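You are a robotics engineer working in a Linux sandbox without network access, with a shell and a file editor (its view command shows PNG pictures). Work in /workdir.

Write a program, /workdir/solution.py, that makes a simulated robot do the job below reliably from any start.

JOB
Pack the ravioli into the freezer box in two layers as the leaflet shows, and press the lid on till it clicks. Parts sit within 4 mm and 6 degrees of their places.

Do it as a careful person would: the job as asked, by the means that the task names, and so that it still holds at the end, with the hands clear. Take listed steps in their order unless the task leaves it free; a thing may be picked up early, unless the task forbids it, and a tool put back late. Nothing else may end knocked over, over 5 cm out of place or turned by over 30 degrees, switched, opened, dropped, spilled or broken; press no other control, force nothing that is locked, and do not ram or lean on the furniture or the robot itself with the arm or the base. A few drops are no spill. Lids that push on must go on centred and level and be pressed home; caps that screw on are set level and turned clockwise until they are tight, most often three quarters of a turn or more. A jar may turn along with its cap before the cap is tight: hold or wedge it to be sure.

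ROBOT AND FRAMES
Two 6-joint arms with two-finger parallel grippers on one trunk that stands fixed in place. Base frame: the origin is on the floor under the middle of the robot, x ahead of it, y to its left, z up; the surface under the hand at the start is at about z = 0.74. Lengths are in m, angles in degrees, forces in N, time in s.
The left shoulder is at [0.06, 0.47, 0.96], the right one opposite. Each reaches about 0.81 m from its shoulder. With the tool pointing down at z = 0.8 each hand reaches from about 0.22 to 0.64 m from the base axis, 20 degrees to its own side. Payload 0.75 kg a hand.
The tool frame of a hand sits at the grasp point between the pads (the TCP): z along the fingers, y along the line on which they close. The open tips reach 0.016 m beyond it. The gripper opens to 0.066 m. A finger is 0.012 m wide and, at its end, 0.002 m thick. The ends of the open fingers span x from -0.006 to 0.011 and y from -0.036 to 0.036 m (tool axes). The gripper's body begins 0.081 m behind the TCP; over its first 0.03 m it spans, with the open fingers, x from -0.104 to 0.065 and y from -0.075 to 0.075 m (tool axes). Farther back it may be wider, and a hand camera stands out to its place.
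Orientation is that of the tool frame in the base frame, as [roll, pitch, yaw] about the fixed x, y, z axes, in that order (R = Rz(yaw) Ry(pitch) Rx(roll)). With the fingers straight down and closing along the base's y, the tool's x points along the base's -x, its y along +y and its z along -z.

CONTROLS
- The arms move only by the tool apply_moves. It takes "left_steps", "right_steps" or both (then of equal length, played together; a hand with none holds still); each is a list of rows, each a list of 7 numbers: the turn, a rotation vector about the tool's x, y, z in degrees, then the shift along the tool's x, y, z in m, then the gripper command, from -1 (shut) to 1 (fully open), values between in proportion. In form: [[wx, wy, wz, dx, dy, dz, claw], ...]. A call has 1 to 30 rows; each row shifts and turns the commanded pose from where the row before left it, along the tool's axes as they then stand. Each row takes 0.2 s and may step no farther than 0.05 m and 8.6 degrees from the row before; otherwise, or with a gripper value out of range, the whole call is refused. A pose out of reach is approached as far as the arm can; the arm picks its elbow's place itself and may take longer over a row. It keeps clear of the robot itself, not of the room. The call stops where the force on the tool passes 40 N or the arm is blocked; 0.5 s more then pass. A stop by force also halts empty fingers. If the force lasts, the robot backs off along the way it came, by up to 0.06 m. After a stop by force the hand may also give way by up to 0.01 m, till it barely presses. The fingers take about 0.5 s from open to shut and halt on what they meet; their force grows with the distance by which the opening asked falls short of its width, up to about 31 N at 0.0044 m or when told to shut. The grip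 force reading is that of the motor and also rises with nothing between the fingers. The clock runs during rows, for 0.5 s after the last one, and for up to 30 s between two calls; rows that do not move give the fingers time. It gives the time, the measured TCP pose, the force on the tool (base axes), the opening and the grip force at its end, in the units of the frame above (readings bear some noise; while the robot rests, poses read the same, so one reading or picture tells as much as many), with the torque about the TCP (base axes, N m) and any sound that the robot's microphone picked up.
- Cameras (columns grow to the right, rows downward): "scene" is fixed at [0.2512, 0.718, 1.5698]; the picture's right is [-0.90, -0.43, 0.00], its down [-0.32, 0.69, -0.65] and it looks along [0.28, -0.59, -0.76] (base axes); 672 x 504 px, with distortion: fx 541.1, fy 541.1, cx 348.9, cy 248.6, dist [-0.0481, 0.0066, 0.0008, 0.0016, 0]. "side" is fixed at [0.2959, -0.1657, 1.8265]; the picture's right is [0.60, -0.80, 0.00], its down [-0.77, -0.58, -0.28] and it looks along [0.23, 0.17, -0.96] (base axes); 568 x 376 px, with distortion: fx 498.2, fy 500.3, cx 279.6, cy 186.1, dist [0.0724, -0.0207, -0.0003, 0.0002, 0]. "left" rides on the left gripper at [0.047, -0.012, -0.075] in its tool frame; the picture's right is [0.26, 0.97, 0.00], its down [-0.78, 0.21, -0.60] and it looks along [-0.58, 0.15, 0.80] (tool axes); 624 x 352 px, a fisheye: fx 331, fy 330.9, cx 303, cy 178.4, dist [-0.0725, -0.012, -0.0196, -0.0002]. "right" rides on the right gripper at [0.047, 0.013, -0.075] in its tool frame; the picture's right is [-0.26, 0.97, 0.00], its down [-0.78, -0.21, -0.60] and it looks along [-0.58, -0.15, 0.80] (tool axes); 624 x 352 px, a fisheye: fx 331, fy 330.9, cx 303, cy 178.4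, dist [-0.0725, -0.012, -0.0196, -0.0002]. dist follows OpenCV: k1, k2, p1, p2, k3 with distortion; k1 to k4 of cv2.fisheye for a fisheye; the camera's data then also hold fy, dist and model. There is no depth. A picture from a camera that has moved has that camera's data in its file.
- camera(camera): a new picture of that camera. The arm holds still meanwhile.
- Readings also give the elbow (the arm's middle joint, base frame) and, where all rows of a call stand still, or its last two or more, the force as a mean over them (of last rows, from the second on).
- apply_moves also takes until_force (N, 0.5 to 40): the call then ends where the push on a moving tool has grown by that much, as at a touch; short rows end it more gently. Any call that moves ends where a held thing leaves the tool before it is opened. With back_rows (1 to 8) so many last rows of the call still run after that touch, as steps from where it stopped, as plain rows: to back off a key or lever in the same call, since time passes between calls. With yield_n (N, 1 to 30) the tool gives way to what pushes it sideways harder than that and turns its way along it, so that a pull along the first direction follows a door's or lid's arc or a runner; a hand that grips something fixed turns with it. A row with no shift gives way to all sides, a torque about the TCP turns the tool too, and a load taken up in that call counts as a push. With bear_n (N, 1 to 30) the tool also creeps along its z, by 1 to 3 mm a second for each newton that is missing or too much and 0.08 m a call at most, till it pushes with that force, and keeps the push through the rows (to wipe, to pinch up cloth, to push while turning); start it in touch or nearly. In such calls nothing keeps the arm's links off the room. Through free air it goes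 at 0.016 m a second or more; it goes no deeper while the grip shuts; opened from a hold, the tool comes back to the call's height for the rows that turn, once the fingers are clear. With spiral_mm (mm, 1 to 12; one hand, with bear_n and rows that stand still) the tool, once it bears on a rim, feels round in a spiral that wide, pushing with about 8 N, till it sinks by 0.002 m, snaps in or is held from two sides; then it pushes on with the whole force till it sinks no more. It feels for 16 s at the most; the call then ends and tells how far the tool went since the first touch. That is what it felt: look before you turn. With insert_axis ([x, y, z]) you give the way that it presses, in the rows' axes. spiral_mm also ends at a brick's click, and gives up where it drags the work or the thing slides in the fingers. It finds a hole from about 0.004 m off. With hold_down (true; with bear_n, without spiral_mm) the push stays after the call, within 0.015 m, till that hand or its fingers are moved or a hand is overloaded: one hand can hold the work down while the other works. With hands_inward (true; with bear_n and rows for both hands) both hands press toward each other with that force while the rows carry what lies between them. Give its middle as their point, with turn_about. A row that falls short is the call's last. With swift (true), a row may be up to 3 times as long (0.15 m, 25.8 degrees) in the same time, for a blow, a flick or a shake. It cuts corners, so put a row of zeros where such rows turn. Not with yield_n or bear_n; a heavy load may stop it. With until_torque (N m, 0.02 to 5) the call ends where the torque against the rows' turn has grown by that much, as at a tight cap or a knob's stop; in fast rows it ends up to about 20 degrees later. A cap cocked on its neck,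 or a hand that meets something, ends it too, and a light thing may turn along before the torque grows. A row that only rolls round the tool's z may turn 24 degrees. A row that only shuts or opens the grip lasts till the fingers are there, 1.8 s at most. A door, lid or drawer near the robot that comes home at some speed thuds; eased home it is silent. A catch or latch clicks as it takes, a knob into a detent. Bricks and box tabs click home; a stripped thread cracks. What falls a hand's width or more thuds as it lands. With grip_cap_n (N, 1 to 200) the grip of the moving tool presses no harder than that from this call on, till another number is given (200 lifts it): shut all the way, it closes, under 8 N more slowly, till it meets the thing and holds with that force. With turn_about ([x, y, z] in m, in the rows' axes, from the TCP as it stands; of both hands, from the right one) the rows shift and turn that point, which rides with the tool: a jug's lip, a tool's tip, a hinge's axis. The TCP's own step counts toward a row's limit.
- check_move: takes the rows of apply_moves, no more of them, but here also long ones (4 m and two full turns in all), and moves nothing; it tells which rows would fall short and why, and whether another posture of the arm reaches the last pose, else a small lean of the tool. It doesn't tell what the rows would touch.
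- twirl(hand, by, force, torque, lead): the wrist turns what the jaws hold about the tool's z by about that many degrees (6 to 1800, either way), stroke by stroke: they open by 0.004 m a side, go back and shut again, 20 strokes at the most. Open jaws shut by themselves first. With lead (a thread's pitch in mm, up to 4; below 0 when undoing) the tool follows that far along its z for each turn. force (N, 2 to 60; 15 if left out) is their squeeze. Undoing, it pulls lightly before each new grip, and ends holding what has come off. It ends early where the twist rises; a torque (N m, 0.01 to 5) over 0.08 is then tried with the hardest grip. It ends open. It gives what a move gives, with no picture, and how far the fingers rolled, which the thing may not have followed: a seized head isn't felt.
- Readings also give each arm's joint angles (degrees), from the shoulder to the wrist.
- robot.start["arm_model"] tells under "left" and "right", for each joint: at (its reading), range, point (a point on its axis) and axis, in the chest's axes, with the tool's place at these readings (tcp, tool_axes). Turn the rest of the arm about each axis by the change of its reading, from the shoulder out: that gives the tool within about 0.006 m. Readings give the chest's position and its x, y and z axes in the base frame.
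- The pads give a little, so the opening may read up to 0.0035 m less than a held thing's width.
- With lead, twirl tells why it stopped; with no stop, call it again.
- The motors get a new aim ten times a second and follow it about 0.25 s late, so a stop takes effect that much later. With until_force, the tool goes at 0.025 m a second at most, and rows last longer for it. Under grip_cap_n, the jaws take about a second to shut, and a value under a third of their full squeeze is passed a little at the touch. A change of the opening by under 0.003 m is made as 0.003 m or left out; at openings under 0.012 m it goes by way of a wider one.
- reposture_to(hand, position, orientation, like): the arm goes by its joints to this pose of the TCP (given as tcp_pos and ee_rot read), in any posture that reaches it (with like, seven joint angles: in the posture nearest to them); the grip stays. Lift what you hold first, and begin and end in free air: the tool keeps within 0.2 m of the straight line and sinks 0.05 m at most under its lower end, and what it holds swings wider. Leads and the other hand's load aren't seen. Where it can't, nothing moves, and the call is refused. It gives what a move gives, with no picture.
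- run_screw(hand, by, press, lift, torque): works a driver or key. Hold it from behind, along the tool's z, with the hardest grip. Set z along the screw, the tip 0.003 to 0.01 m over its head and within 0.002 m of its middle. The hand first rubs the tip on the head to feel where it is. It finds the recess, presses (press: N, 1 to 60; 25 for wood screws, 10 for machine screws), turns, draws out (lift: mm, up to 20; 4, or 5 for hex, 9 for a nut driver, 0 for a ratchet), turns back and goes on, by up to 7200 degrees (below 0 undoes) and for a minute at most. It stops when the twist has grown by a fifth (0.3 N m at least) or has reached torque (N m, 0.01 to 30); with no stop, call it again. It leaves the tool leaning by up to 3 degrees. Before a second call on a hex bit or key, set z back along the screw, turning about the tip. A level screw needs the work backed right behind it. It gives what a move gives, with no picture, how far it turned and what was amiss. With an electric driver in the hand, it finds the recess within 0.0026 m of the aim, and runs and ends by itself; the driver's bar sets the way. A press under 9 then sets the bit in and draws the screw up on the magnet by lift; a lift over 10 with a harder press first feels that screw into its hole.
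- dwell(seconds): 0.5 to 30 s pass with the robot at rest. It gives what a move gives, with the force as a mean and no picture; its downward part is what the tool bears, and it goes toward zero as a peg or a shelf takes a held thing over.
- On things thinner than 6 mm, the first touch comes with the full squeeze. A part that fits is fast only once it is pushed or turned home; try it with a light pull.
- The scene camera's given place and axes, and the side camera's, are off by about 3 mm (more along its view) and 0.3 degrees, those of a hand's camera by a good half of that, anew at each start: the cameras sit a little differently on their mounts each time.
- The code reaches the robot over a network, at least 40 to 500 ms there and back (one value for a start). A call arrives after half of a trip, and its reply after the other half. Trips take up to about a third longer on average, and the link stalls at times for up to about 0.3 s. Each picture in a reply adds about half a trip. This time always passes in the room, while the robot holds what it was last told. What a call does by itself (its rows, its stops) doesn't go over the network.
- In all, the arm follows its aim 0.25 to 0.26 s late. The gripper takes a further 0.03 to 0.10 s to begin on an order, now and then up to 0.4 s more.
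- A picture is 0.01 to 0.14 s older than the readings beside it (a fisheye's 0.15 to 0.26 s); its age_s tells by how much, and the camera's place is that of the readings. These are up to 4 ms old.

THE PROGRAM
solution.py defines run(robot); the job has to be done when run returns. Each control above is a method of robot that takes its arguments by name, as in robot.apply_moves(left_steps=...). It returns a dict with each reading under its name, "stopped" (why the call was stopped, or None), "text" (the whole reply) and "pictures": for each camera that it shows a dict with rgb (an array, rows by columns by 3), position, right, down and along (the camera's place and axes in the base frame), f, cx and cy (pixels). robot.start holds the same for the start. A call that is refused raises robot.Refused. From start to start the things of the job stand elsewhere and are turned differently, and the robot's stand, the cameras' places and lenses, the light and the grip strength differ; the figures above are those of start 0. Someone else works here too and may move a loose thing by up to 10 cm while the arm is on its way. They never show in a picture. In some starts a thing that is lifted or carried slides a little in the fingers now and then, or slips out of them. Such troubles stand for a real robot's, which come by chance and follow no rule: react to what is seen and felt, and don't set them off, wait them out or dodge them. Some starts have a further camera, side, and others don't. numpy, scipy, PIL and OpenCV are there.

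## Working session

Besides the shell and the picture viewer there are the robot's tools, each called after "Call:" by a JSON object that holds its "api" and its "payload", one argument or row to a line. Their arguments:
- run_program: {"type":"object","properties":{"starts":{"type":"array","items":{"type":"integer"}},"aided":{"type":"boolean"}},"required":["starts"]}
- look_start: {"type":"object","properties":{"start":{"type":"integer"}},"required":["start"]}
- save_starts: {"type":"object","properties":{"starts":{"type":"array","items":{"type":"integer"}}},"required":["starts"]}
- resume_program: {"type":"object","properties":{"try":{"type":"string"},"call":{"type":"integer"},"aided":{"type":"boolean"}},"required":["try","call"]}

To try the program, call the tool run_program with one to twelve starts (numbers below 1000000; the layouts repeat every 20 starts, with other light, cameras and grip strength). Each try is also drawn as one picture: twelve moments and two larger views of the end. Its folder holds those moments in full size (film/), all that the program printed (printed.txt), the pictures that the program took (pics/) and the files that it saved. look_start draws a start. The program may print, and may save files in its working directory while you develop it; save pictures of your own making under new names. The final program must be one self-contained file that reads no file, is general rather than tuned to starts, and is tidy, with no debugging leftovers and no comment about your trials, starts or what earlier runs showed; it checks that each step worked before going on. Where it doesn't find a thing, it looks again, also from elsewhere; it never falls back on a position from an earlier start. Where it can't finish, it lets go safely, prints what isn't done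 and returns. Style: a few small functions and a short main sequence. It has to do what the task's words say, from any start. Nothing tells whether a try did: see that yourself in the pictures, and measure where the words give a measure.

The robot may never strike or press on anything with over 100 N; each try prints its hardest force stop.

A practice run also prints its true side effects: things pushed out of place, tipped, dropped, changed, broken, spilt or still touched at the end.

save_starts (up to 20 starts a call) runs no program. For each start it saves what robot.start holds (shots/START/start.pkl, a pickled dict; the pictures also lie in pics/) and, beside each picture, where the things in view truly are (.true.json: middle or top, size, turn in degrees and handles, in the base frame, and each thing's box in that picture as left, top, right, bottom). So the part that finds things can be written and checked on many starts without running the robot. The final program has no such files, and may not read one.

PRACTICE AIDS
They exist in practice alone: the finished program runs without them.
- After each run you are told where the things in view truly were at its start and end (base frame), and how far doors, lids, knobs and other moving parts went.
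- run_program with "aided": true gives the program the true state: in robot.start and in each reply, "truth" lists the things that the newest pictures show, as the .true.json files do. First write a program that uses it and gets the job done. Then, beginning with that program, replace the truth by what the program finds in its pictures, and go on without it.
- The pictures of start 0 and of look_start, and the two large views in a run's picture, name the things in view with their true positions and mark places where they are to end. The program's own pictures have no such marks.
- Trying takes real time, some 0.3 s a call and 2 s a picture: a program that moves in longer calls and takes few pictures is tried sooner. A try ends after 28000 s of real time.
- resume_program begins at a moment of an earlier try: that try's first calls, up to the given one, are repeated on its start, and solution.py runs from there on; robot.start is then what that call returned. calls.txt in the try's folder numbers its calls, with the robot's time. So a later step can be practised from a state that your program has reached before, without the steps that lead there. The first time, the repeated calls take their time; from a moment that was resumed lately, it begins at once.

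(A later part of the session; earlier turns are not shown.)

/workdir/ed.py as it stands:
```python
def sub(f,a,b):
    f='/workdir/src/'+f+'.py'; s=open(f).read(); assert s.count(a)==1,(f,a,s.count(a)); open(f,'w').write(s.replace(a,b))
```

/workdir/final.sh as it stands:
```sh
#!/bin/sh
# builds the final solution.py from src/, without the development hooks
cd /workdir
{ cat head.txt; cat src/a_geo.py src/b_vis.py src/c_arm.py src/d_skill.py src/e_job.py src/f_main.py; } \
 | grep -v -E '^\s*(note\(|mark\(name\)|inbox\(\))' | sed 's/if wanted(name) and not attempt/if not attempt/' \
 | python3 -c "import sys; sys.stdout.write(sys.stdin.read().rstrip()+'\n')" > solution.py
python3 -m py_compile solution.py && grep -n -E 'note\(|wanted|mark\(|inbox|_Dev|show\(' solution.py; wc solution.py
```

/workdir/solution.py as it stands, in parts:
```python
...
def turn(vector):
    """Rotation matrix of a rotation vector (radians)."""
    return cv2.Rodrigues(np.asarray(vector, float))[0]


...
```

```bash
cd /workdir && python - <<'E'
from ed import sub
sub('e_job','''    """A grasp on a raviolo that lies in a cell: high, and drawn towards the cell's middle, to clear its walls."""
    box = raviolo.box
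''','''    """A grasp on a raviolo that lies in a cell: high, and drawn towards the cell's middle, to clear its walls.
    Where that doesn't hold, a lower one is tried in turn."""
    box, failures = raviolo.box, raviolo.dropped + len(raviolo.failed_grasps)
    height = raviolo.place[2, 3] + (0.0085 if failures % 2 else 0.011)
''')
sub('e_job','UP * max(0.0075, raviolo.place[2, 3] + 0.011 - z)','UP * max(0.0075, height - z)')
sub('f_main','ATTEMPTS = 8 ','ATTEMPTS = 10 ')
E
./final.sh; python -m py_compile solution.py; diff old/final_037.py solution.py; awk 'length>120' solution.py; grep -n "pickle\|open(\|note(\|wanted\|mark(\|inbox" solution.py; wc -l solution.py; python -m pyflakes solution.py; cp solution.py old/final_041.py; mkdir -p old/src15; cp src/* old/src15/; sed -n '/^def release/,/^def park/p' solution.py
```

```text
 1167  6980 54901 solution.py
600c600
<         self.box, self.place, self.packed = box, place, False
---
>         self.box, self.place, self.packed, self.jolted = box, place, False, False
797,799c797,800
< def park_lid(arm, lid):
<     """Lay the lid on the table beside the board, which frees the wood in front of the right arm."""
<     rests = [arm.board @ frame((-0.03, -0.545, TABLE_Z - BOARD_Z), yaw) for yaw in (0, 180)]
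---
> def park(arm, part):
>     """Lay the lid on the table beside the board, or the shelf at the board's front, out of the box's way."""
>     spot = frame((-0.03, -0.545, TABLE_Z - BOARD_Z)) if part.shape is LID else frame((-0.095, -0.295, 0), 90)
>     rests = [arm.board @ spot @ frame(yaw=yaw) for yaw in (0, 180)]
801,802c802,803
<         find(arm, lid)
<         pick(arm, lid, rib_grasps(0.014), rests)
---
>         find(arm, part)
>         pick(arm, part, rib_grasps(0.014), rests)
949,950c950,953
<     """A grasp on a raviolo that lies in a cell: high, and drawn towards the cell's middle, to clear its walls."""
<     box = raviolo.box
---
>     """A grasp on a raviolo that lies in a cell: high, and drawn towards the cell's middle, to clear its walls.
>     Where that doesn't hold, a lower one is tried in turn."""
>     box, failures = raviolo.box, raviolo.dropped + len(raviolo.failed_grasps)
>     height = raviolo.place[2, 3] + (0.0085 if failures % 2 else 0.011)
953c956
<     tips = place + np.clip(0.7 * (cell - place), -0.003, 0.003) + UP * max(0.0075, raviolo.place[2, 3] + 0.011 - z)
---
>     tips = place + np.clip(0.7 * (cell - place), -0.003, 0.003) + UP * max(0.0075, height - z)
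1061a1065,1078
> def cover(left, right, ravioli, fit_part, part):
>     """Fit the shelf or the lid over a layer. A miss may have jolted the layer, so that is then checked first."""
>     if right.load is part:
>         for raviolo in ravioli:
>             raviolo.put(part.box.pose @ raviolo.place)
>             raviolo.jolted = True
>         park(right, part)
>     for raviolo in ravioli:
>         if raviolo.jolted:
>             pack_raviolo(left, right, raviolo)
>             raviolo.jolted = False
>     fit_part(right, part)
> 
> 
1064c1081
< ATTEMPTS = 8  # at each step
---
> ATTEMPTS = 10  # at each step
1075c1092
<     def layer(height, length, width, middle, corners):
---
>     def layer(height, length, width, middle, corners, fit_part, part):
1078c1095,1096
<         return [(raviolo.shape.name, pack_raviolo, left, right, raviolo) for raviolo in ravioli]
---
>         return [*((raviolo.shape.name, pack_raviolo, left, right, raviolo) for raviolo in ravioli),
>                 (part.shape.name, cover, left, right, ravioli, fit_part, part)]
1087c1105
<                  ("room for the box", park_lid, right, lid),
---
>                  ("room for the box", park, right, lid),
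1090,1093c1108,1109
<                  *layer(FLOOR, 0.062, 0.032, "orange", "orange"),
<                  ("shelf", fit_shelf, right, shelf),
<                  *layer(SHELF_FLOOR, 0.0613, 0.0312, "pink", "green"),
<                  ("lid", close_lid, right, lid)]
---
>                  *layer(FLOOR, 0.062, 0.032, "orange", "orange", fit_shelf, shelf),
>                  *layer(SHELF_FLOOR, 0.0613, 0.0312, "pink", "green", close_lid, lid)]
1167 solution.py
def release(arm, part, room, rise):
    """Leave a part in its place, and see that it sits right. A miss is allowed for next time."""
    let_go(arm, room, rise)
    part.seen = True
    look_at(arm, part.box, part)
    if part.shape.thin:  # its height only shows from the side
        overlook(arm, part)
        look_at(arm, part.box, part)
    if not part.is_home():
        part.drift = np.clip(part.drift + 0.6 * part.misfit[:3, 3] * (1, 1, 0), -0.002, 0.002)
        part.tolerance = min(part.tolerance + 0.0003, TOLERANCE)
        raise Trouble(f"the {part.shape.name} is off its place")


def draw_closer(arm, divider):
    """Take a short divider by its near end and slide it along its stand."""
    pick(arm, divider, rib_grasps(0.013, (-0.05,), range(20, 41, 5)))
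    end = np.sign(apply(inv(divider.pose), arm.pose[:3, 3])[0])
    arm.move(frame(0.044 * end * divider.pose[:3, 0]) @ arm.pose, speed=0.02)
    let_go(arm)
    look_at(arm, divider)


def fit_divider(arm, divider):
    """Lower a divider slantwise into the box, turn it in line with its guides, and slide it down them."""
    box, grasps = divider.box, rib_grasps(0.012)
    if divider.shape is SHORT:  # the fingers must fit between the long divider and the wall
        grasps = [grasp for lean in range(0, 31, 5) for grasp in rib_grasps(0.012, [lean / 5000 - 0.02], [lean])]
    sag = 0.011 if arm.load else 0  # after a miss, allow for its having slid down in the fingers, unseen
    if not arm.load:
        find(arm, divider)
        if divider.is_home():
            return
        if not reaches(arm, divider, grasps):
            draw_closer(arm, divider)
    slot = take(arm, divider, grasps)
    slants = [frame(yaw=side * (18 if divider.shape is LONG else 24)) for side in (1, -1)]

    def aim(height, change=np.eye(4)):
        return raised(slot @ change, height) @ inv(arm.held)

    slant = easiest(arm, [(0, [box.pose @ aim(0.06, slant)], slant) for slant in slants])
    approach(arm, box, frame(-0.06 * np.cross(aim(0)[:3, 1], UP)) @ aim(0.07))
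    approach(arm, box, aim(0.06, slant))
    arm.ease(box.pose @ aim(0.055, slant), 0.002)
    arm.move(box.pose @ aim(0.034 + sag, slant), box.pose @ aim(0.032 + sag), speed=0.04)
    look_at(arm, box)
    arm.ease(box.pose @ aim(0.026 + sag))
    lower(arm, box.pose @ aim(0), margin=0.009, until_force=12)
    release(arm, divider, 0.012, 0.07)


def dome_grasps(raviolo, leans, cost=lambda hand: 0):
    """Costs and poses of the hand on a raviolo's dome, with the tips' lower corners clear of its flange."""
    hands = [hand_at(raviolo.pose[:3, 3] + UP * max(0.0075, 0.0038 + lean / 8000), heading, lean)
             for heading, lean in product(range(0, 360, 10), leans)]
    return [(cost(hand), inv(raviolo.base) @ hand) for hand in hands]


def resting(arm, place, heading, lean):
    """The pose of the hand that has the lowest edge of the held raviolo at the height of a place."""
    hand = hand_at((0, 0, 0), heading, lean)
    return frame(place - (hand @ arm.held)[:3, 3] + UP * 0.023 * norm((hand @ arm.held)[:2, 2])) @ hand


def stock(arm):
    """The middle of the left half of the board, where the ravioli lie."""
    return arm.board @ frame((0.03, 0.31, 0))


def stand_by(arm):
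    survey(arm, stock(arm), 0, 0.23)


def ferry(arm, raviolo, relay):
    """Bring a raviolo from the left half of the board to the place that both hands reach."""
    outward = bearing(relay - arm.shoulder)

    def awkward(hand):  # at the board's edge, both fingers should be equally far from it
        depths = np.clip([inset(arm, hand @ frame((0, side, 0))) for side in (-0.035, 0.035)], -0.02, 0.02)
        lean = np.degrees(np.arcsin(-hand[2, 0]))
        return (abs(depths[0] - depths[1]) / 0.01 + abs(lean / 17 - 1) + abs(arm.twist(hand)) / 90
                + 2 * arm.strain(hand_at(relay, outward, lean)))

    if not arm.load:
        find(arm, raviolo)
        grasps = dome_grasps(raviolo, LEANS, lambda hand: abs(hand[2, 0] + 0.45) + abs(arm.twist(hand)) / 20)
        approach(arm, raviolo, raised(choose_grasp(arm, raviolo, grasps), 0.07) @ frame((0.02, 0, 0)))
        pick(arm, raviolo, dome_grasps(raviolo, LEANS, awkward))
        lift(arm)
    hands = [resting(arm, relay + UP * 0.002, outward + swing, lean)
             for swing, lean in product((-15, 0, 15), range(0, 46, 3))]
    goal = easiest(arm, [(6 * norm((hand @ arm.held)[:2, 2]), [hand], hand) for hand in hands])
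    arm.travel(raised(goal, 0.02))
    arm.move(goal, speed=0.04)
    let_go(arm, 0.02, 0.04)
    stand_by(arm)


def cell_heading(arm, box, cell):
    """The heading, in the box's frame, at which a hand that leans back is clear of a cell's walls."""
    corner = abs(cell[0]) > 0.031
    inward, swings = bearing(-np.sign(cell) * (corner, 1, 0)), range(-9, 10, 3) if corner else range(-30, 31, 5)
    return inward + easiest(arm, [(abs(swing) / 18, [box.pose @ hand_at(cell, inward + swing, LEAN)], swing)
                                  for swing in swings])


def cell_grasp(arm, raviolo):
    """A grasp on a raviolo that lies in a cell: high, and drawn towards the cell's middle, to clear its walls.
    Where that doesn't hold, a lower one is tried in turn."""
    box, failures = raviolo.box, raviolo.dropped + len(raviolo.failed_grasps)
    height = raviolo.place[2, 3] + (0.0085 if failures % 2 else 0.011)
    x, y, z = place = apply(inv(box.pose), raviolo.pose[:3, 3])
    cell = np.array((0.062 * round(x / 0.062), 0.032 * np.sign(y), z))
    tips = place + np.clip(0.7 * (cell - place), -0.003, 0.003) + UP * max(0.0075, height - z)
    return inv(raviolo.base) @ box.pose @ hand_at(tips, cell_heading(arm, box, cell), LEAN)


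def lay_raviolo(arm, raviolo):
    """Put a raviolo into its cell. It is let go just above the floor, so that the fingers don't drag its flange."""
    box, cell = raviolo.box, raviolo.place[:3, 3] - raviolo.drift
    heading = cell_heading(arm, box, cell)

    def aim(height):
        return resting(arm, cell + UP * height, heading, LEAN)

    if not arm.load:
        grasps = dome_grasps(raviolo, [LEAN], lambda hand: half_turns(hand, box.pose @ hand_at(cell, heading)) / 2)
        pick(arm, raviolo, [(0, cell_grasp(arm, raviolo))] if raviolo.inside(raviolo.pose) else grasps)
        lift(arm)
    approach(arm, box, aim(0.062 - cell[2]))
    arm.move(box.pose @ aim(0.024), speed=0.04)
    arm.ease(box.pose @ aim(0.0037))
    release(arm, raviolo, 0.007, 0.065)


def relay_place(left, right):
    """A place on the board that both hands reach, as far behind the dividers' stands as they easily do."""
    def reach(spot):
        return max(norm(spot - left.shoulder), norm(spot - right.shoulder) + 0.045)

    lines = [apply(left.board, [(x, y, 0) for y in np.linspace(-0.1, 0.06, 17)]) for x in (-0.02, -0.03, -0.04)]
    spots = [min(line, key=reach) for line in lines]
    return next((spot for spot in spots if reach(spot) < 0.68), spots[-1])


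def pack_raviolo(left, right, raviolo):
    """Fetch a raviolo with the left hand, unless the right one has it within reach, and lay it."""
    def beyond():
        return not reaches(right, raviolo, dome_grasps(raviolo, [LEAN]))

    if not (left.load or right.load or beyond()):
        find(right, raviolo)
        if raviolo.inside(raviolo.pose):  # one picture of both tells best how it sits
            look_at(right, raviolo.box, raviolo)
        if raviolo.is_home():
            return
    if left.load or not right.load and beyond():
        survey(right, raviolo.box.pose)
        ferry(left, raviolo, relay_place(left, right))
        raviolo.put(raviolo.pose, right)
    lay_raviolo(right, raviolo)


def nestle(arm, place, side, depth):
    """Dip a corner of the held part past the box's rim, inside (side 1) or outside (-1), draw it against the walls
    and level it. Gives the part's place as the walls have shown it, with the hand's pull on them eased."""
    corner = np.sign(apply(inv(place), arm.shoulder)) * (1, 1, 0)
    pivot, rim = corner * arm.load.shape.size / 2, RIM - arm.load.place[2, 3]

    def aim(height, pull, tilt):
        tilted = frame(pivot + side * pull * corner, R=turn(tilt * np.cross(UP, corner) * np.radians((7, 5, 0))))
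        return raised(place @ tilted @ frame(-pivot), rim + height) @ inv(arm.held)

    arm.travel(aim(0.02, -0.004, 1))
    look(arm)
    arm.ease(aim(0.005, -0.004, 1), 0.002, 3)
    lower(arm, aim(-depth, -0.004, 1), until_force=12)
    lower(arm, aim(-depth, 0.002, 1), aim(-depth, 0.0055, 0), speed=0.008)
    return frame((*(arm.pose @ arm.held)[:2, 3], place[2, 3]), R=place[:3, :3]) @ frame(-0.0015 * side * corner)


def fit_shelf(arm, shelf):
    """Lower the shelf onto the dividers. White on white, it is checked by how deep it goes."""
    if shelf.packed:
        return
    if not arm.load:
        find(arm, shelf)
    place = take(arm, shelf, rib_grasps(0.011))
    goal = nestle(arm, shelf.box.pose @ place, 1, 0.009) @ inv(arm.held)
    lower(arm, raised(goal, 0.008), until_force=12)
    arm.ease(raised(goal, 0.005), tries=2)
    lower(arm, goal, until_force=12)
    shelf.packed = True
    let_go(arm, 0.012, 0.09)
    look_at(arm, shelf.box)


def close_lid(arm, lid):
    """Set the lid on the box and press it till it clicks."""
    if "snap" in arm.heard:
        return
    if not arm.load:
        find(arm, lid)
    place = take(arm, lid, rib_grasps(0.014, leans=(-5, 0, 5)))
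    goal = nestle(arm, lid.box.pose @ place, -1, 0.0055) @ inv(arm.held)
    arm.move(raised(goal, -0.002), speed=0.02, until_force=6)
    for force in (17, 21, 26):
        if "snap" not in arm.heard:
            press(arm, force)
    press(arm, 2)
    if "snap" not in arm.heard:
        raise Trouble("the lid did not click")
    let_go(arm, 0.02, 0.1)


def press(arm, force):
    """Bear down, along the line on which the soft shoulder and elbow give way, so that the hand doesn't skid."""
    soft = arm.forward(arm.joints)[1][:3, 1:3]
    axis = -soft @ soft[2] @ arm.pose[:3, :3]
    arm.send(np.zeros((15, 6)), bear_n=force, insert_axis=[float(v) for v in axis / norm(axis)])


def cover(left, right, ravioli, fit_part, part):
    """Fit the shelf or the lid over a layer. A miss may have jolted the layer, so that is then checked first."""
    if right.load is part:
        for raviolo in ravioli:
            raviolo.put(part.box.pose @ raviolo.place)
            raviolo.jolted = True
        park(right, part)
    for raviolo in ravioli:
        if raviolo.jolted:
            pack_raviolo(left, right, raviolo)
            raviolo.jolted = False
    fit_part(right, part)


# ---------------------------------------------------------------- the job

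ATTEMPTS = 10  # at each step


def plan(left, right):
    """The box, and the steps in their order, each as (what it is, function, arguments).

    The places on the board only tell where the search for each thing begins.
    """
    def on_board(x, y):
        return right.board @ frame((x, y, 0), 90)

    def layer(height, length, width, middle, corners, fit_part, part):
        ravioli = [Part(RAVIOLI[corners if x else middle], stock(left), box, frame((x, y, height)), 0.3)
                   for x, y in product((0, length, -length), (-width, width))]
        return [*((raviolo.shape.name, pack_raviolo, left, right, raviolo) for raviolo in ravioli),
                (part.shape.name, cover, left, right, ravioli, fit_part, part)]

    box = Thing(right, BOX, on_board(0.04, 0))
    lid = Part(LID, on_board(0.06, -0.26), box, frame(UP * LID_REST))
    shelf = Part(SHELF, on_board(-0.07, -0.26), box, frame(UP * SHELF_REST))
    dividers = [Part(LONG, on_board(-0.125, 0), box, frame(UP * FLOOR), 0.025),
                *(Part(SHORT, on_board(-0.08, side * 0.078), box, frame((side * 0.031, 0, FLOOR), 90), 0.025)
                  for side in (-1, 1))]
    return box, [("room for the hands", stand_by, left),
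                 ("room for the box", park, right, lid),
                 ("box", bring_box, right, box),
                 *((divider.shape.name, fit_divider, right, divider) for divider in dividers),
                 *layer(FLOOR, 0.062, 0.032, "orange", "orange", fit_shelf, shelf),
                 *layer(SHELF_FLOOR, 0.0613, 0.0312, "pink", "green", close_lid, lid)]


def rise(arm):
    """Get a hand up and clear, and open it if it is empty."""
    height = max(CLEAR_Z - arm.pose[2, 3], 0.002)
    if arm.load:
        arm.move(raised(arm.pose, height), speed=0.05)
    elif arm.claw < 1 or height > 0.02:
        let_go(arm, 0.005, height)


def regroup(left, right, box):
    """After a trouble: get the hands out of each other's way, and see where the box is."""
    rise(left)
    rise(right)
    if not left.load:
        stand_by(left)
    if right.load is not box:
        with suppress(Trouble):  # a fallen part may hide it
            find(right, box)


def attempt(arms, box, step, *arguments):
    """Do a step, starting it again after each trouble. Tells whether it got done."""
    for again in range(ATTEMPTS):
        try:
            if again:
                regroup(*arms, box)
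            step(*arguments)
            return True
        except (Trouble, np.linalg.LinAlgError) as trouble:
            print(trouble)
    return False


def give_up(arm):
    """Put back what a hand holds, and get the hand clear."""
    with suppress(Trouble):
        if arm.load:
            set_down(arm, arm.load.pose)
    with suppress(Trouble):
        let_go(arm, 0.005)


def run(robot):
    board = find_board(robot)
    if board is None:
        print("Nothing is done: the board with the things was not found.")
        return
    arms = Arm(robot, "left", board), Arm(robot, "right", board)
    box, steps = plan(*arms)
    for index, (name, *step) in enumerate(steps):
        if not attempt(arms, box, *step):
            for arm in arms:
                give_up(arm)
            print("Not done:", ", ".join(name for name, *_ in steps[index:]))
            return
    print("The box is packed and its lid has clicked.")
python3.13: No module named pyflakes
```

Call:
{"api": "run_program", "payload": {
  "starts": [246,247,248,249,251,252,253,254,255,256,257,258],
  "aided": false
}}

```text
start 246: the program ran to its end; ended at 1362 s after 701 calls; force stops 0; side effects: none; picture: runs/041_start246/film.png
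truly, at the start (base frame, m): freezer box middle [0.462, -0.011, 0.779], turned -135.0 degrees; long divider middle [0.288, 0.01, 0.763], turned -90.0 degrees; short divider middle [0.334, 0.088, 0.763], turned -90.0 degrees; short divider middle [0.333, -0.068, 0.763], turned -90.0 degrees; box shelf middle [0.334, -0.25, 0.765], turned -88.0 degrees; orange raviolo middle [0.387, 0.333, 0.761], turned 0.0 degrees; orange raviolo middle [0.462, 0.252, 0.761], turned 101.0 degrees; orange raviolo middle [0.623, 0.442, 0.749], turned 101.0 degrees; orange raviolo middle [0.552, 0.15, 0.761], turned -76.0 degrees; orange raviolo middle [0.428, 0.409, 0.761], turned -54.0 degrees; orange raviolo middle [0.633, 0.336, 0.749], turned 65.0 degrees; green raviolo middle [0.303, 0.411, 0.761], turned 163.0 degrees; pink raviolo middle [0.278, 0.146, 0.761], turned 107.0 degrees; green raviolo middle [0.54, 0.256, 0.761], turned -51.0 degrees; green raviolo middle [0.463, 0.18, 0.761], turned -18.0 degrees; pink raviolo middle [0.316, 0.222, 0.761], turned -83.0 degrees
truly, at the end (base frame, m): freezer box middle [0.488, -0.281, 0.779], turned -91.0 degrees; long divider middle [0.488, -0.282, 0.767], turned -91.0 degrees; short divider middle [0.489, -0.25, 0.767], turned 179.0 degrees; short divider middle [0.487, -0.313, 0.767], turned 179.0 degrees; box shelf middle [0.487, -0.283, 0.791], turned -91.0 degrees; orange raviolo middle [0.521, -0.283, 0.765], turned -41.0 degrees; orange raviolo middle [0.518, -0.345, 0.765], turned 61.0 degrees; orange raviolo middle [0.521, -0.22, 0.765], turned 90.0 degrees; orange raviolo middle [0.453, -0.345, 0.765], turned -12.0 degrees; orange raviolo middle [0.455, -0.28, 0.765], turned -62.0 degrees; green raviolo middle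 [0.458, -0.22, 0.79], turned 128.0 degrees; pink raviolo middle [0.457, -0.281, 0.79], turned 89.0 degrees; green raviolo middle [0.522, -0.222, 0.79], turned -51.0 degrees; green raviolo middle [0.517, -0.345, 0.79], turned -51.0 degrees; pink raviolo middle [0.519, -0.283, 0.79], turned -91.0 degrees; green raviolo middle [0.454, -0.343, 0.79], turned 60.0 degrees
The box is packed and its lid has clicked.

start 247: the program ran to its end; ended at 1248 s after 721 calls; force stops 0; side effects: none; picture: runs/041_start247/film.png
truly, at the start (base frame, m): freezer box middle [0.47, -0.093, 0.779], turned -90.0 degrees; long divider middle [0.295, -0.095, 0.763], turned -90.0 degrees; short divider middle [0.34, -0.016, 0.763], turned -90.0 degrees; short divider middle [0.341, -0.172, 0.763], turned -90.0 degrees; box shelf middle [0.345, -0.354, 0.765], turned -88.0 degrees; orange raviolo middle [0.412, 0.226, 0.761], turned 102.0 degrees; orange raviolo middle [0.39, 0.152, 0.761], turned -50.0 degrees; orange raviolo middle [0.621, 0.297, 0.749], turned -77.0 degrees; orange raviolo middle [0.56, 0.069, 0.761], turned 75.0 degrees; orange raviolo middle [0.317, 0.312, 0.761], turned 6.0 degrees; orange raviolo middle [0.642, 0.188, 0.749], turned -73.0 degrees; green raviolo middle [0.466, 0.151, 0.761], turned -9.0 degrees; pink raviolo middle [0.39, 0.075, 0.761], turned -26.0 degrees; green raviolo middle [0.543, 0.155, 0.761], turned -50.0 degrees; green raviolo middle [0.467, 0.078, 0.761], turned -17.0 degrees; pink raviolo middle [0.34, 0.23, 0.761], turned -117.0 degrees
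truly, at the end (base frame, m): freezer box middle [0.501, -0.387, 0.779], turned -91.0 degrees; long divider middle [0.501, -0.387, 0.767], turned -91.0 degrees; short divider middle [0.502, -0.356, 0.767], turned 179.0 degrees; short divider middle [0.5, -0.418, 0.767], turned 179.0 degrees; box shelf middle [0.5, -0.388, 0.791], turned -91.0 degrees; orange raviolo middle [0.533, -0.388, 0.765], turned 93.0 degrees; orange raviolo middle [0.532, -0.45, 0.765], turned -83.0 degrees; orange raviolo middle [0.47, -0.326, 0.765], turned -118.0 degrees; orange raviolo middle [0.469, -0.387, 0.765], turned 73.0 degrees; orange raviolo middle [0.468, -0.451, 0.765], turned 105.0 degrees; orange raviolo middle [0.534, -0.325, 0.765], turned -80.0 degrees; green raviolo middle [0.533, -0.327, 0.79], turned 11.0 degrees; pink raviolo middle [0.47, -0.387, 0.79], turned 18.0 degrees; green raviolo middle [0.471, -0.327, 0.79], turned -83.0 degrees; green raviolo middle [0.469, -0.449, 0.79], turned 59.0 degrees; pink raviolo middle [0.531, -0.389, 0.79], turned -124.0 degrees
the box slipped out of the fingers
the orange raviolo is not where it was
the orange raviolo slipped out of the fingers
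the orange raviolo slipped out of the fingers
the green raviolo is off its place
The box is packed and its lid has clicked.

start 248: the program ran to its end; ended at 1435 s after 716 calls; force stops 0; side effects: none; picture: runs/041_start248/film.png
truly, at the start (base frame, m): freezer box middle [0.475, -0.081, 0.779], turned 22.0 degrees; long divider middle [0.3, -0.05, 0.763], turned -90.0 degrees; short divider middle [0.345, 0.028, 0.763], turned -90.0 degrees; short divider middle [0.345, -0.128, 0.763], turned -90.0 degrees; box shelf middle [0.347, -0.31, 0.765], turned -88.0 degrees; orange raviolo middle [0.4, 0.215, 0.761], turned -53.0 degrees; orange raviolo middle [0.303, 0.198, 0.761], turned -108.0 degrees; orange raviolo middle [0.49, 0.447, 0.749], turned 1.0 degrees; orange raviolo middle [0.301, 0.124, 0.761], turned 100.0 degrees; orange raviolo middle [0.28, 0.273, 0.761], turned -166.0 degrees; orange raviolo middle [0.513, 0.317, 0.761], turned -132.0 degrees; green raviolo middle [0.473, 0.195, 0.761], turned -9.0 degrees; pink raviolo middle [0.396, 0.119, 0.761], turned -26.0 degrees; green raviolo middle [0.615, 0.204, 0.749], turned 18.0 degrees; green raviolo middle [0.473, 0.121, 0.761], turned -17.0 degrees; pink raviolo middle [0.39, 0.385, 0.761], turned 59.0 degrees
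truly, at the end (base frame, m): freezer box middle [0.499, -0.346, 0.779], turned 88.0 degrees; long divider middle [0.499, -0.346, 0.767], turned -92.0 degrees; short divider middle [0.5, -0.316, 0.767], turned 178.0 degrees; short divider middle [0.497, -0.378, 0.767], turned 178.0 degrees; box shelf middle [0.498, -0.347, 0.791], turned -92.0 degrees; orange raviolo middle [0.467, -0.283, 0.765], turned -64.0 degrees; orange raviolo middle [0.529, -0.41, 0.765], turned -160.0 degrees; orange raviolo middle [0.466, -0.345, 0.765], turned -18.0 degrees; orange raviolo middle [0.53, -0.347, 0.765], turned 77.0 degrees; orange raviolo middle [0.465, -0.408, 0.765], turned -150.0 degrees; green raviolo middle [0.47, -0.285, 0.79], turned -31.0 degrees; pink raviolo middle [0.467, -0.347, 0.79], turned 16.0 degrees; green raviolo middle [0.532, -0.285, 0.79], turned -5.0 degrees; green raviolo middle [0.465, -0.407, 0.79], turned 59.0 degrees; pink raviolo middle [0.53, -0.346, 0.79], turned 97.0 degrees; green raviolo middle [0.528, -0.409, 0.79], turned 131.0 degrees
the long divider does not go down
the orange raviolo is not where it was
the pink raviolo is off its place
The box is packed and its lid has clicked.

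start 249: the program ran to its end; ended at 1601 s after 750 calls; force stops 0; side effects: none; picture: runs/041_start249/film.png
truly, at the start (base frame, m): freezer box middle [0.525, 0.0, 0.779], turned -90.0 degrees; long divider middle [0.35, 0.0, 0.763], turned -90.0 degrees; short divider middle [0.395, 0.078, 0.763], turned -90.0 degrees; short divider middle [0.395, -0.078, 0.763], turned -90.0 degrees; box shelf middle [0.397, -0.26, 0.765], turned -88.0 degrees; orange raviolo middle [0.451, 0.395, 0.761], turned 85.0 degrees; orange raviolo middle [0.306, 0.146, 0.757], turned -97.0 degrees; orange raviolo middle [0.585, 0.473, 0.749], turned -13.0 degrees; orange raviolo middle [0.599, 0.145, 0.761], turned 9.0 degrees; orange raviolo middle [0.435, 0.26, 0.761], turned 143.0 degrees; orange raviolo middle [0.681, 0.263, 0.749], turned 152.0 degrees; green raviolo middle [0.356, 0.219, 0.761], turned 149.0 degrees; pink raviolo middle [0.446, 0.169, 0.761], turned -26.0 degrees; green raviolo middle [0.6, 0.248, 0.761], turned -51.0 degrees; green raviolo middle [0.523, 0.171, 0.761], turned -17.0 degrees; pink raviolo middle [0.341, 0.357, 0.761], turned -117.0 degrees
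truly, at the end (base frame, m): freezer box middle [0.555, -0.307, 0.779], turned -92.0 degrees; long divider middle [0.555, -0.307, 0.767], turned -92.0 degrees; short divider middle [0.555, -0.277, 0.767], turned 179.0 degrees; short divider middle [0.553, -0.339, 0.767], turned 178.0 degrees; box shelf middle [0.554, -0.308, 0.791], turned -91.0 degrees; orange raviolo middle [0.522, -0.307, 0.765], turned 178.0 degrees; orange raviolo middle [0.52, -0.37, 0.765], turned -28.0 degrees; orange raviolo middle [0.584, -0.371, 0.765], turned -43.0 degrees; orange raviolo middle [0.525, -0.244, 0.765], turned 21.0 degrees; orange raviolo middle [0.586, -0.309, 0.765], turned 97.0 degrees; orange raviolo middle [0.589, -0.246, 0.765], turned 152.0 degrees; green raviolo middle [0.523, -0.368, 0.79], turned -150.0 degrees; pink raviolo middle [0.585, -0.311, 0.79], turned -44.0 degrees; green raviolo middle [0.588, -0.249, 0.79], turned -36.0 degrees; green raviolo middle [0.584, -0.37, 0.79], turned -85.0 degrees; pink raviolo middle [0.524, -0.307, 0.79], turned -102.0 degrees
the orange raviolo is not where it was
the orange raviolo slipped out of the fingers
the pink raviolo slipped out of the fingers
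the green raviolo is off its place
The box is packed and its lid has clicked.

start 251: the program ran to its end; ended at 1367 s after 750 calls; force stops 0; side effects: none; picture: runs/041_start251/film.png
truly, at the start (base frame, m): freezer box middle [0.485, -0.028, 0.779], turned 178.0 degrees; long divider middle [0.3, -0.05, 0.763], turned -90.0 degrees; short divider middle [0.345, 0.028, 0.763], turned -90.0 degrees; short divider middle [0.345, -0.128, 0.763], turned -90.0 degrees; box shelf middle [0.347, -0.31, 0.765], turned -88.0 degrees; orange raviolo middle [0.271, 0.297, 0.761], turned 91.0 degrees; orange raviolo middle [0.467, 0.271, 0.761], turned 119.0 degrees; orange raviolo middle [0.479, 0.425, 0.749], turned -76.0 degrees; orange raviolo middle [0.55, 0.12, 0.761], turned -29.0 degrees; orange raviolo middle [0.318, 0.213, 0.761], turned -83.0 degrees; orange raviolo middle [0.63, 0.269, 0.749], turned 109.0 degrees; green raviolo middle [0.461, 0.164, 0.761], turned 86.0 degrees; pink raviolo middle [0.292, 0.113, 0.761], turned -4.0 degrees; green raviolo middle [0.55, 0.198, 0.761], turned -51.0 degrees; green raviolo middle [0.388, 0.158, 0.761], turned 12.0 degrees; pink raviolo middle [0.355, 0.379, 0.761], turned 163.0 degrees
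truly, at the end (base frame, m): freezer box middle [0.495, -0.343, 0.779], turned 90.0 degrees; long divider middle [0.495, -0.343, 0.767], turned -90.0 degrees; short divider middle [0.494, -0.312, 0.767], turned -180.0 degrees; short divider middle [0.495, -0.375, 0.767], turned -180.0 degrees; box shelf middle [0.494, -0.343, 0.791], turned -89.0 degrees; orange raviolo middle [0.463, -0.406, 0.765], turned 132.0 degrees; orange raviolo middle [0.526, -0.344, 0.765], turned 95.0 degrees; orange raviolo middle [0.463, -0.344, 0.765], turned 9.0 degrees; orange raviolo middle [0.463, -0.282, 0.765], turned -33.0 degrees; orange raviolo middle [0.525, -0.407, 0.765], turned -103.0 degrees; orange raviolo middle [0.526, -0.282, 0.765], turned 94.0 degrees; green raviolo middle [0.463, -0.404, 0.79], turned 168.0 degrees; pink raviolo middle [0.525, -0.345, 0.79], turned -60.0 degrees; green raviolo middle [0.526, -0.284, 0.79], turned -41.0 degrees; pink raviolo middle [0.463, -0.344, 0.79], turned -109.0 degrees; green raviolo middle [0.464, -0.284, 0.79], turned 35.0 degrees
the orange raviolo is off its place
the orange raviolo is off its place
the green raviolo is off its place
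the green raviolo is off its place
The box is packed and its lid has clicked.

start 252: the program ran to its end; ended at 1692 s after 875 calls; force stops 0; side effects: none; picture: runs/041_start252/film.png
truly, at the start (base frame, m): freezer box middle [0.525, -0.1, 0.779], turned -90.0 degrees; long divider middle [0.35, -0.1, 0.763], turned -90.0 degrees; short divider middle [0.395, -0.022, 0.763], turned -90.0 degrees; short divider middle [0.395, -0.178, 0.763], turned -90.0 degrees; box shelf middle [0.397, -0.36, 0.765], turned -88.0 degrees; orange raviolo middle [0.431, 0.189, 0.761], turned 132.0 degrees; orange raviolo middle [0.361, 0.315, 0.761], turned 97.0 degrees; orange raviolo middle [0.543, 0.363, 0.749], turned -78.0 degrees; orange raviolo middle [0.6, 0.07, 0.761], turned -29.0 degrees; orange raviolo middle [0.524, 0.224, 0.761], turned -66.0 degrees; orange raviolo middle [0.69, 0.31, 0.749], turned -137.0 degrees; green raviolo middle [0.449, 0.296, 0.761], turned 36.0 degrees; pink raviolo middle [0.404, 0.097, 0.761], turned -158.0 degrees; green raviolo middle [0.616, 0.157, 0.761], turned 95.0 degrees; green raviolo middle [0.514, 0.057, 0.761], turned 37.0 degrees; pink raviolo middle [0.355, 0.189, 0.761], turned 19.0 degrees
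truly, at the end (base frame, m): freezer box middle [0.554, -0.397, 0.779], turned -91.0 degrees; long divider middle [0.553, -0.397, 0.767], turned -91.0 degrees; short divider middle [0.554, -0.365, 0.767], turned 179.0 degrees; short divider middle [0.552, -0.427, 0.767], turned 179.0 degrees; box shelf middle [0.553, -0.396, 0.791], turned -91.0 degrees; orange raviolo middle [0.521, -0.396, 0.765], turned -161.0 degrees; orange raviolo middle [0.52, -0.458, 0.765], turned -129.0 degrees; orange raviolo middle [0.522, -0.333, 0.765], turned -6.0 degrees; orange raviolo middle [0.588, -0.335, 0.765], turned -2.0 degrees; orange raviolo middle [0.586, -0.398, 0.765], turned -94.0 degrees; orange raviolo middle [0.585, -0.46, 0.765], turned 135.0 degrees; green raviolo middle [0.587, -0.336, 0.79], turned 97.0 degrees; pink raviolo middle [0.585, -0.399, 0.79], turned -164.0 degrees; green raviolo middle [0.524, -0.335, 0.79], turned 102.0 degrees; green raviolo middle [0.52, -0.457, 0.79], turned 136.0 degrees; pink raviolo middle [0.523, -0.396, 0.79], turned 44.0 degrees
the orange raviolo slipped out of the fingers
the green raviolo slipped out of the fingers
the green raviolo slipped out of the fingers
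the lid slipped out of the fingers
the lid does not go down
the lid slipped out of the fingers
the pink raviolo was not found
the pink raviolo was not found
the pink raviolo was not found
the pink raviolo was not found
the pink raviolo was not found
the pink raviolo was not found
the pink raviolo was not found
Not done: lid

start 253: the program ran to its end; ended at 1304 s after 700 calls; force stops 0; side effects: none; picture: runs/041_start253/film.png
truly, at the start (base frame, m): freezer box middle [0.475, -0.1, 0.779], turned -90.0 degrees; long divider middle [0.3, -0.1, 0.763], turned -90.0 degrees; short divider middle [0.345, -0.022, 0.763], turned -90.0 degrees; short divider middle [0.345, -0.178, 0.763], turned -90.0 degrees; box shelf middle [0.347, -0.36, 0.765], turned -88.0 degrees; orange raviolo middle [0.269, 0.206, 0.761], turned 49.0 degrees; orange raviolo middle [0.298, 0.128, 0.761], turned -56.0 degrees; orange raviolo middle [0.531, 0.37, 0.749], turned -10.0 degrees; orange raviolo middle [0.55, 0.048, 0.761], turned 28.0 degrees; orange raviolo middle [0.307, 0.292, 0.761], turned -129.0 degrees; orange raviolo middle [0.648, 0.194, 0.749], turned 110.0 degrees; green raviolo middle [0.449, 0.199, 0.761], turned 15.0 degrees; pink raviolo middle [0.445, 0.074, 0.761], turned -75.0 degrees; green raviolo middle [0.528, 0.125, 0.761], turned 95.0 degrees; green raviolo middle [0.271, 0.044, 0.761], turned 41.0 degrees; pink raviolo middle [0.392, 0.274, 0.761], turned 48.0 degrees
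truly, at the end (base frame, m): freezer box middle [0.512, -0.392, 0.779], turned -90.0 degrees; long divider middle [0.512, -0.392, 0.767], turned -90.0 degrees; short divider middle [0.512, -0.361, 0.767], turned 180.0 degrees; short divider middle [0.511, -0.423, 0.767], turned 180.0 degrees; box shelf middle [0.511, -0.391, 0.791], turned -90.0 degrees; orange raviolo middle [0.481, -0.455, 0.765], turned 87.0 degrees; orange raviolo middle [0.544, -0.33, 0.765], turned -53.0 degrees; orange raviolo middle [0.48, -0.33, 0.765], turned -8.0 degrees; orange raviolo middle [0.543, -0.392, 0.765], turned 2.0 degrees; orange raviolo middle [0.543, -0.454, 0.765], turned -157.0 degrees; green raviolo middle [0.543, -0.33, 0.79], turned 8.0 degrees; pink raviolo middle [0.481, -0.392, 0.79], turned -25.0 degrees; green raviolo middle [0.544, -0.453, 0.79], turned 47.0 degrees; green raviolo middle [0.482, -0.331, 0.79], turned -25.0 degrees; pink raviolo middle [0.543, -0.392, 0.79], turned 0.0 degrees; green raviolo middle [0.481, -0.454, 0.79], turned -97.0 degrees
The box is packed and its lid has clicked.

start 254: the program ran to its end; ended at 1394 s after 763 calls; force stops 0; side effects: none; picture: runs/041_start254/film.png
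truly, at the start (base frame, m): freezer box middle [0.475, -0.1, 0.779], turned -90.0 degrees; long divider middle [0.3, -0.1, 0.763], turned -90.0 degrees; short divider middle [0.345, -0.022, 0.763], turned -90.0 degrees; short divider middle [0.345, -0.178, 0.763], turned -90.0 degrees; box shelf middle [0.347, -0.36, 0.765], turned -88.0 degrees; orange raviolo middle [0.292, 0.297, 0.761], turned 22.0 degrees; orange raviolo middle [0.39, 0.329, 0.761], turned -45.0 degrees; orange raviolo middle [0.54, 0.398, 0.749], turned 50.0 degrees; orange raviolo middle [0.55, 0.07, 0.761], turned -29.0 degrees; orange raviolo middle [0.472, 0.239, 0.761], turned 122.0 degrees; orange raviolo middle [0.649, 0.22, 0.749], turned -74.0 degrees; green raviolo middle [0.419, 0.156, 0.761], turned 58.0 degrees; pink raviolo middle [0.415, 0.05, 0.761], turned -9.0 degrees; green raviolo middle [0.55, 0.148, 0.761], turned -51.0 degrees; green raviolo middle [0.303, 0.086, 0.761], turned -54.0 degrees; pink raviolo middle [0.281, 0.181, 0.761], turned -50.0 degrees
truly, at the end (base frame, m): freezer box middle [0.503, -0.399, 0.779], turned -91.0 degrees; long divider middle [0.503, -0.399, 0.767], turned -91.0 degrees; short divider middle [0.503, -0.368, 0.767], turned 179.0 degrees; short divider middle [0.502, -0.43, 0.767], turned 178.0 degrees; box shelf middle [0.502, -0.4, 0.791], turned -91.0 degrees; orange raviolo middle [0.47, -0.462, 0.765], turned 79.0 degrees; orange raviolo middle [0.533, -0.463, 0.765], turned -14.0 degrees; orange raviolo middle [0.471, -0.398, 0.765], turned 67.0 degrees; orange raviolo middle [0.536, -0.337, 0.765], turned -21.0 degrees; orange raviolo middle [0.535, -0.401, 0.765], turned 124.0 degrees; green raviolo middle [0.532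, -0.462, 0.79], turned 42.0 degrees; pink raviolo middle [0.534, -0.4, 0.79], turned -9.0 degrees; green raviolo middle [0.474, -0.338, 0.79], turned -73.0 degrees; green raviolo middle [0.536, -0.339, 0.79], turned -57.0 degrees; pink raviolo middle [0.472, -0.399, 0.79], turned -52.0 degrees; green raviolo middle [0.471, -0.461, 0.79], turned 29.0 degrees
the short divider is off its place
the orange raviolo is not where it was
the orange raviolo is off its place
the orange raviolo is off its place
The box is packed and its lid has clicked.

start 255: the program ran to its end; ended at 1481 s after 749 calls; force stops 0; side effects: none; picture: runs/041_start255/film.png
truly, at the start (base frame, m): freezer box middle [0.54, 0.003, 0.779], turned -179.0 degrees; long divider middle [0.35, -0.05, 0.763], turned -90.0 degrees; short divider middle [0.395, 0.028, 0.763], turned -90.0 degrees; short divider middle [0.395, -0.128, 0.763], turned -90.0 degrees; box shelf middle [0.397, -0.31, 0.765], turned -88.0 degrees; orange raviolo middle [0.338, 0.196, 0.761], turned 110.0 degrees; orange raviolo middle [0.327, 0.3, 0.761], turned 31.0 degrees; orange raviolo middle [0.525, 0.372, 0.761], turned 49.0 degrees; orange raviolo middle [0.6, 0.12, 0.761], turned -29.0 degrees; orange raviolo middle [0.524, 0.274, 0.761], turned -66.0 degrees; orange raviolo middle [0.658, 0.274, 0.755], turned -104.0 degrees; green raviolo middle [0.523, 0.195, 0.761], turned -9.0 degrees; pink raviolo middle [0.446, 0.119, 0.761], turned -26.0 degrees; green raviolo middle [0.6, 0.198, 0.761], turned -51.0 degrees; green raviolo middle [0.523, 0.121, 0.761], turned -17.0 degrees; pink raviolo middle [0.433, 0.341, 0.761], turned 23.0 degrees
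truly, at the end (base frame, m): freezer box middle [0.536, -0.337, 0.779], turned 91.0 degrees; long divider middle [0.536, -0.337, 0.767], turned -89.0 degrees; short divider middle [0.536, -0.306, 0.767], turned -179.0 degrees; box shelf middle [0.535, -0.337, 0.791], turned -89.0 degrees; orange raviolo middle [0.566, -0.274, 0.765], turned 89.0 degrees; orange raviolo middle [0.503, -0.275, 0.765], turned 14.0 degrees; orange raviolo middle [0.567, -0.338, 0.765], turned 65.0 degrees; orange raviolo middle [0.568, -0.399, 0.765], turned -105.0 degrees; orange raviolo middle [0.504, -0.339, 0.765], turned -18.0 degrees; orange raviolo middle [0.506, -0.4, 0.765], turned -11.0 degrees; green raviolo middle [0.566, -0.398, 0.79], turned -75.0 degrees; pink raviolo middle [0.565, -0.335, 0.79], turned -47.0 degrees; green raviolo middle [0.506, -0.398, 0.79], turned 41.0 degrees; green raviolo middle [0.564, -0.276, 0.79], turned 14.0 degrees; pink raviolo middle [0.505, -0.338, 0.79], turned 74.0 degrees; green raviolo middle [0.503, -0.279, 0.79], turned -119.0 degrees
the orange raviolo slipped out of the fingers
the pink raviolo is off its place
The box is packed and its lid has clicked.

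start 256: the program ran to its end; ended at 1358 s after 730 calls; force stops 0; side effects: none; picture: runs/041_start256/film.png
truly, at the start (base frame, m): freezer box middle [0.48, -0.03, 0.779], turned -105.0 degrees; long divider middle [0.3, 0.0, 0.763], turned -90.0 degrees; short divider middle [0.345, 0.078, 0.763], turned -90.0 degrees; short divider middle [0.345, -0.078, 0.763], turned -90.0 degrees; box shelf middle [0.347, -0.26, 0.765], turned -88.0 degrees; orange raviolo middle [0.428, 0.431, 0.761], turned 75.0 degrees; orange raviolo middle [0.296, 0.244, 0.761], turned 169.0 degrees; orange raviolo middle [0.544, 0.486, 0.749], turned 100.0 degrees; orange raviolo middle [0.55, 0.17, 0.761], turned -29.0 degrees; orange raviolo middle [0.474, 0.324, 0.761], turned -66.0 degrees; orange raviolo middle [0.548, 0.32, 0.761], turned -29.0 degrees; green raviolo middle [0.286, 0.314, 0.761], turned -110.0 degrees; pink raviolo middle [0.396, 0.169, 0.761], turned -26.0 degrees; green raviolo middle [0.55, 0.248, 0.761], turned -51.0 degrees; green raviolo middle [0.473, 0.171, 0.761], turned -17.0 degrees; pink raviolo middle [0.326, 0.408, 0.761], turned 125.0 degrees
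truly, at the end (base frame, m): freezer box middle [0.509, -0.306, 0.779], turned -91.0 degrees; long divider middle [0.508, -0.306, 0.767], turned -91.0 degrees; short divider middle [0.507, -0.337, 0.767], turned 179.0 degrees; box shelf middle [0.508, -0.306, 0.791], turned -91.0 degrees; orange raviolo middle [0.477, -0.306, 0.765], turned 97.0 degrees; orange raviolo middle [0.474, -0.367, 0.765], turned -175.0 degrees; orange raviolo middle [0.539, -0.37, 0.765], turned 17.0 degrees; orange raviolo middle [0.478, -0.243, 0.765], turned -47.0 degrees; orange raviolo middle [0.539, -0.306, 0.765], turned -81.0 degrees; orange raviolo middle [0.543, -0.246, 0.765], turned -11.0 degrees; green raviolo middle [0.476, -0.366, 0.79], turned -68.0 degrees; pink raviolo middle [0.538, -0.307, 0.79], turned -36.0 degrees; green raviolo middle [0.541, -0.246, 0.79], turned -60.0 degrees; green raviolo middle [0.537, -0.368, 0.79], turned -33.0 degrees; pink raviolo middle [0.477, -0.306, 0.79], turned -145.0 degrees; green raviolo middle [0.479, -0.246, 0.79], turned 31.0 degrees
the orange raviolo is not where it was
the green raviolo is off its place
The box is packed and its lid has clicked.

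start 257: the program ran to its end; ended at 1272 s after 726 calls; force stops 0; side effects: none; picture: runs/041_start257/film.png
truly, at the start (base frame, m): freezer box middle [0.472, -0.031, 0.779], turned 6.0 degrees; long divider middle [0.3, -0.05, 0.763], turned -90.0 degrees; short divider middle [0.345, 0.028, 0.763], turned -90.0 degrees; short divider middle [0.345, -0.128, 0.763], turned -90.0 degrees; box shelf middle [0.347, -0.31, 0.765], turned -88.0 degrees; orange raviolo middle [0.373, 0.355, 0.761], turned 80.0 degrees; orange raviolo middle [0.352, 0.232, 0.761], turned -67.0 degrees; orange raviolo middle [0.481, 0.381, 0.761], turned -170.0 degrees; orange raviolo middle [0.55, 0.12, 0.761], turned -29.0 degrees; orange raviolo middle [0.434, 0.283, 0.761], turned -154.0 degrees; orange raviolo middle [0.634, 0.399, 0.749], turned 31.0 degrees; green raviolo middle [0.473, 0.195, 0.761], turned -9.0 degrees; pink raviolo middle [0.287, 0.132, 0.761], turned -21.0 degrees; green raviolo middle [0.646, 0.205, 0.749], turned -143.0 degrees; green raviolo middle [0.473, 0.121, 0.761], turned -17.0 degrees; pink raviolo middle [0.279, 0.24, 0.761], turned -66.0 degrees
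truly, at the end (base frame, m): freezer box middle [0.5, -0.351, 0.779], turned 89.0 degrees; long divider middle [0.499, -0.351, 0.767], turned -91.0 degrees; short divider middle [0.499, -0.382, 0.767], turned 179.0 degrees; short divider middle [0.499, -0.32, 0.767], turned 179.0 degrees; box shelf middle [0.499, -0.351, 0.791], turned -91.0 degrees; orange raviolo middle [0.53, -0.416, 0.765], turned -83.0 degrees; orange raviolo middle [0.532, -0.351, 0.765], turned -136.0 degrees; orange raviolo middle [0.467, -0.413, 0.765], turned 68.0 degrees; orange raviolo middle [0.531, -0.29, 0.765], turned 18.0 degrees; pink raviolo middle [0.468, -0.351, 0.79], turned -15.0 degrees; green raviolo middle [0.53, -0.413, 0.79], turned -167.0 degrees; green raviolo middle [0.53, -0.289, 0.79], turned 14.0 degrees; pink raviolo middle [0.532, -0.352, 0.79], turned -123.0 degrees; green raviolo middle [0.468, -0.412, 0.79], turned 30.0 degrees; freezer box lid middle [0.5, -0.351, 0.812], turned 89.0 degrees; ravioli packing board middle [0.425, -0.05, 0.748], turned -90.0 degrees
the orange raviolo is off its place
the pink raviolo is off its place
The box is packed and its lid has clicked.

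start 258: the program ran to its end; ended at 1408 s after 802 calls; force stops 0; side effects: none; picture: runs/041_start258/film.png
truly, at the start (base frame, m): freezer box middle [0.503, 0.071, 0.779], turned -98.0 degrees; long divider middle [0.35, 0.05, 0.763], turned -90.0 degrees; short divider middle [0.395, 0.128, 0.763], turned -90.0 degrees; short divider middle [0.395, -0.028, 0.763], turned -90.0 degrees; box shelf middle [0.397, -0.21, 0.765], turned -88.0 degrees; orange raviolo middle [0.35, 0.443, 0.761], turned 90.0 degrees; orange raviolo middle [0.484, 0.499, 0.757], turned 106.0 degrees; orange raviolo middle [0.594, 0.542, 0.749], turned 7.0 degrees; orange raviolo middle [0.566, 0.228, 0.761], turned -178.0 degrees; orange raviolo middle [0.301, 0.314, 0.756], turned 78.0 degrees; orange raviolo middle [0.673, 0.506, 0.749], turned -163.0 degrees; green raviolo middle [0.521, 0.314, 0.761], turned 112.0 degrees; pink raviolo middle [0.494, 0.22, 0.761], turned -166.0 degrees; green raviolo middle [0.62, 0.309, 0.761], turned 126.0 degrees; green raviolo middle [0.346, 0.201, 0.761], turned -1.0 degrees; pink raviolo middle [0.418, 0.478, 0.761], turned -5.0 degrees
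truly, at the end (base frame, m): freezer box middle [0.566, -0.256, 0.779], turned -90.0 degrees; long divider middle [0.565, -0.257, 0.767], turned -90.0 degrees; short divider middle [0.565, -0.225, 0.767], turned -180.0 degrees; short divider middle [0.565, -0.288, 0.767], turned -180.0 degrees; box shelf middle [0.565, -0.257, 0.791], turned -90.0 degrees; orange raviolo middle [0.598, -0.192, 0.765], turned 17.0 degrees; orange raviolo middle [0.598, -0.257, 0.765], turned -21.0 degrees; orange raviolo middle [0.532, -0.194, 0.765], turned -39.0 degrees; orange raviolo middle [0.595, -0.319, 0.765], turned 117.0 degrees; orange raviolo middle [0.531, -0.322, 0.765], turned 156.0 degrees; orange raviolo middle [0.53, -0.257, 0.765], turned -124.0 degrees; green raviolo middle [0.597, -0.318, 0.79], turned 37.0 degrees; pink raviolo middle [0.535, -0.258, 0.79], turned -98.0 degrees; green raviolo middle [0.597, -0.195, 0.79], turned 52.0 degrees; green raviolo middle [0.535, -0.317, 0.79], turned 82.0 degrees; pink raviolo middle [0.596, -0.257, 0.79], turned -145.0 degrees
the orange raviolo is off its place
the pink raviolo is off its place
the pink raviolo slipped out of the fingers
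The box is packed and its lid has clicked.
```

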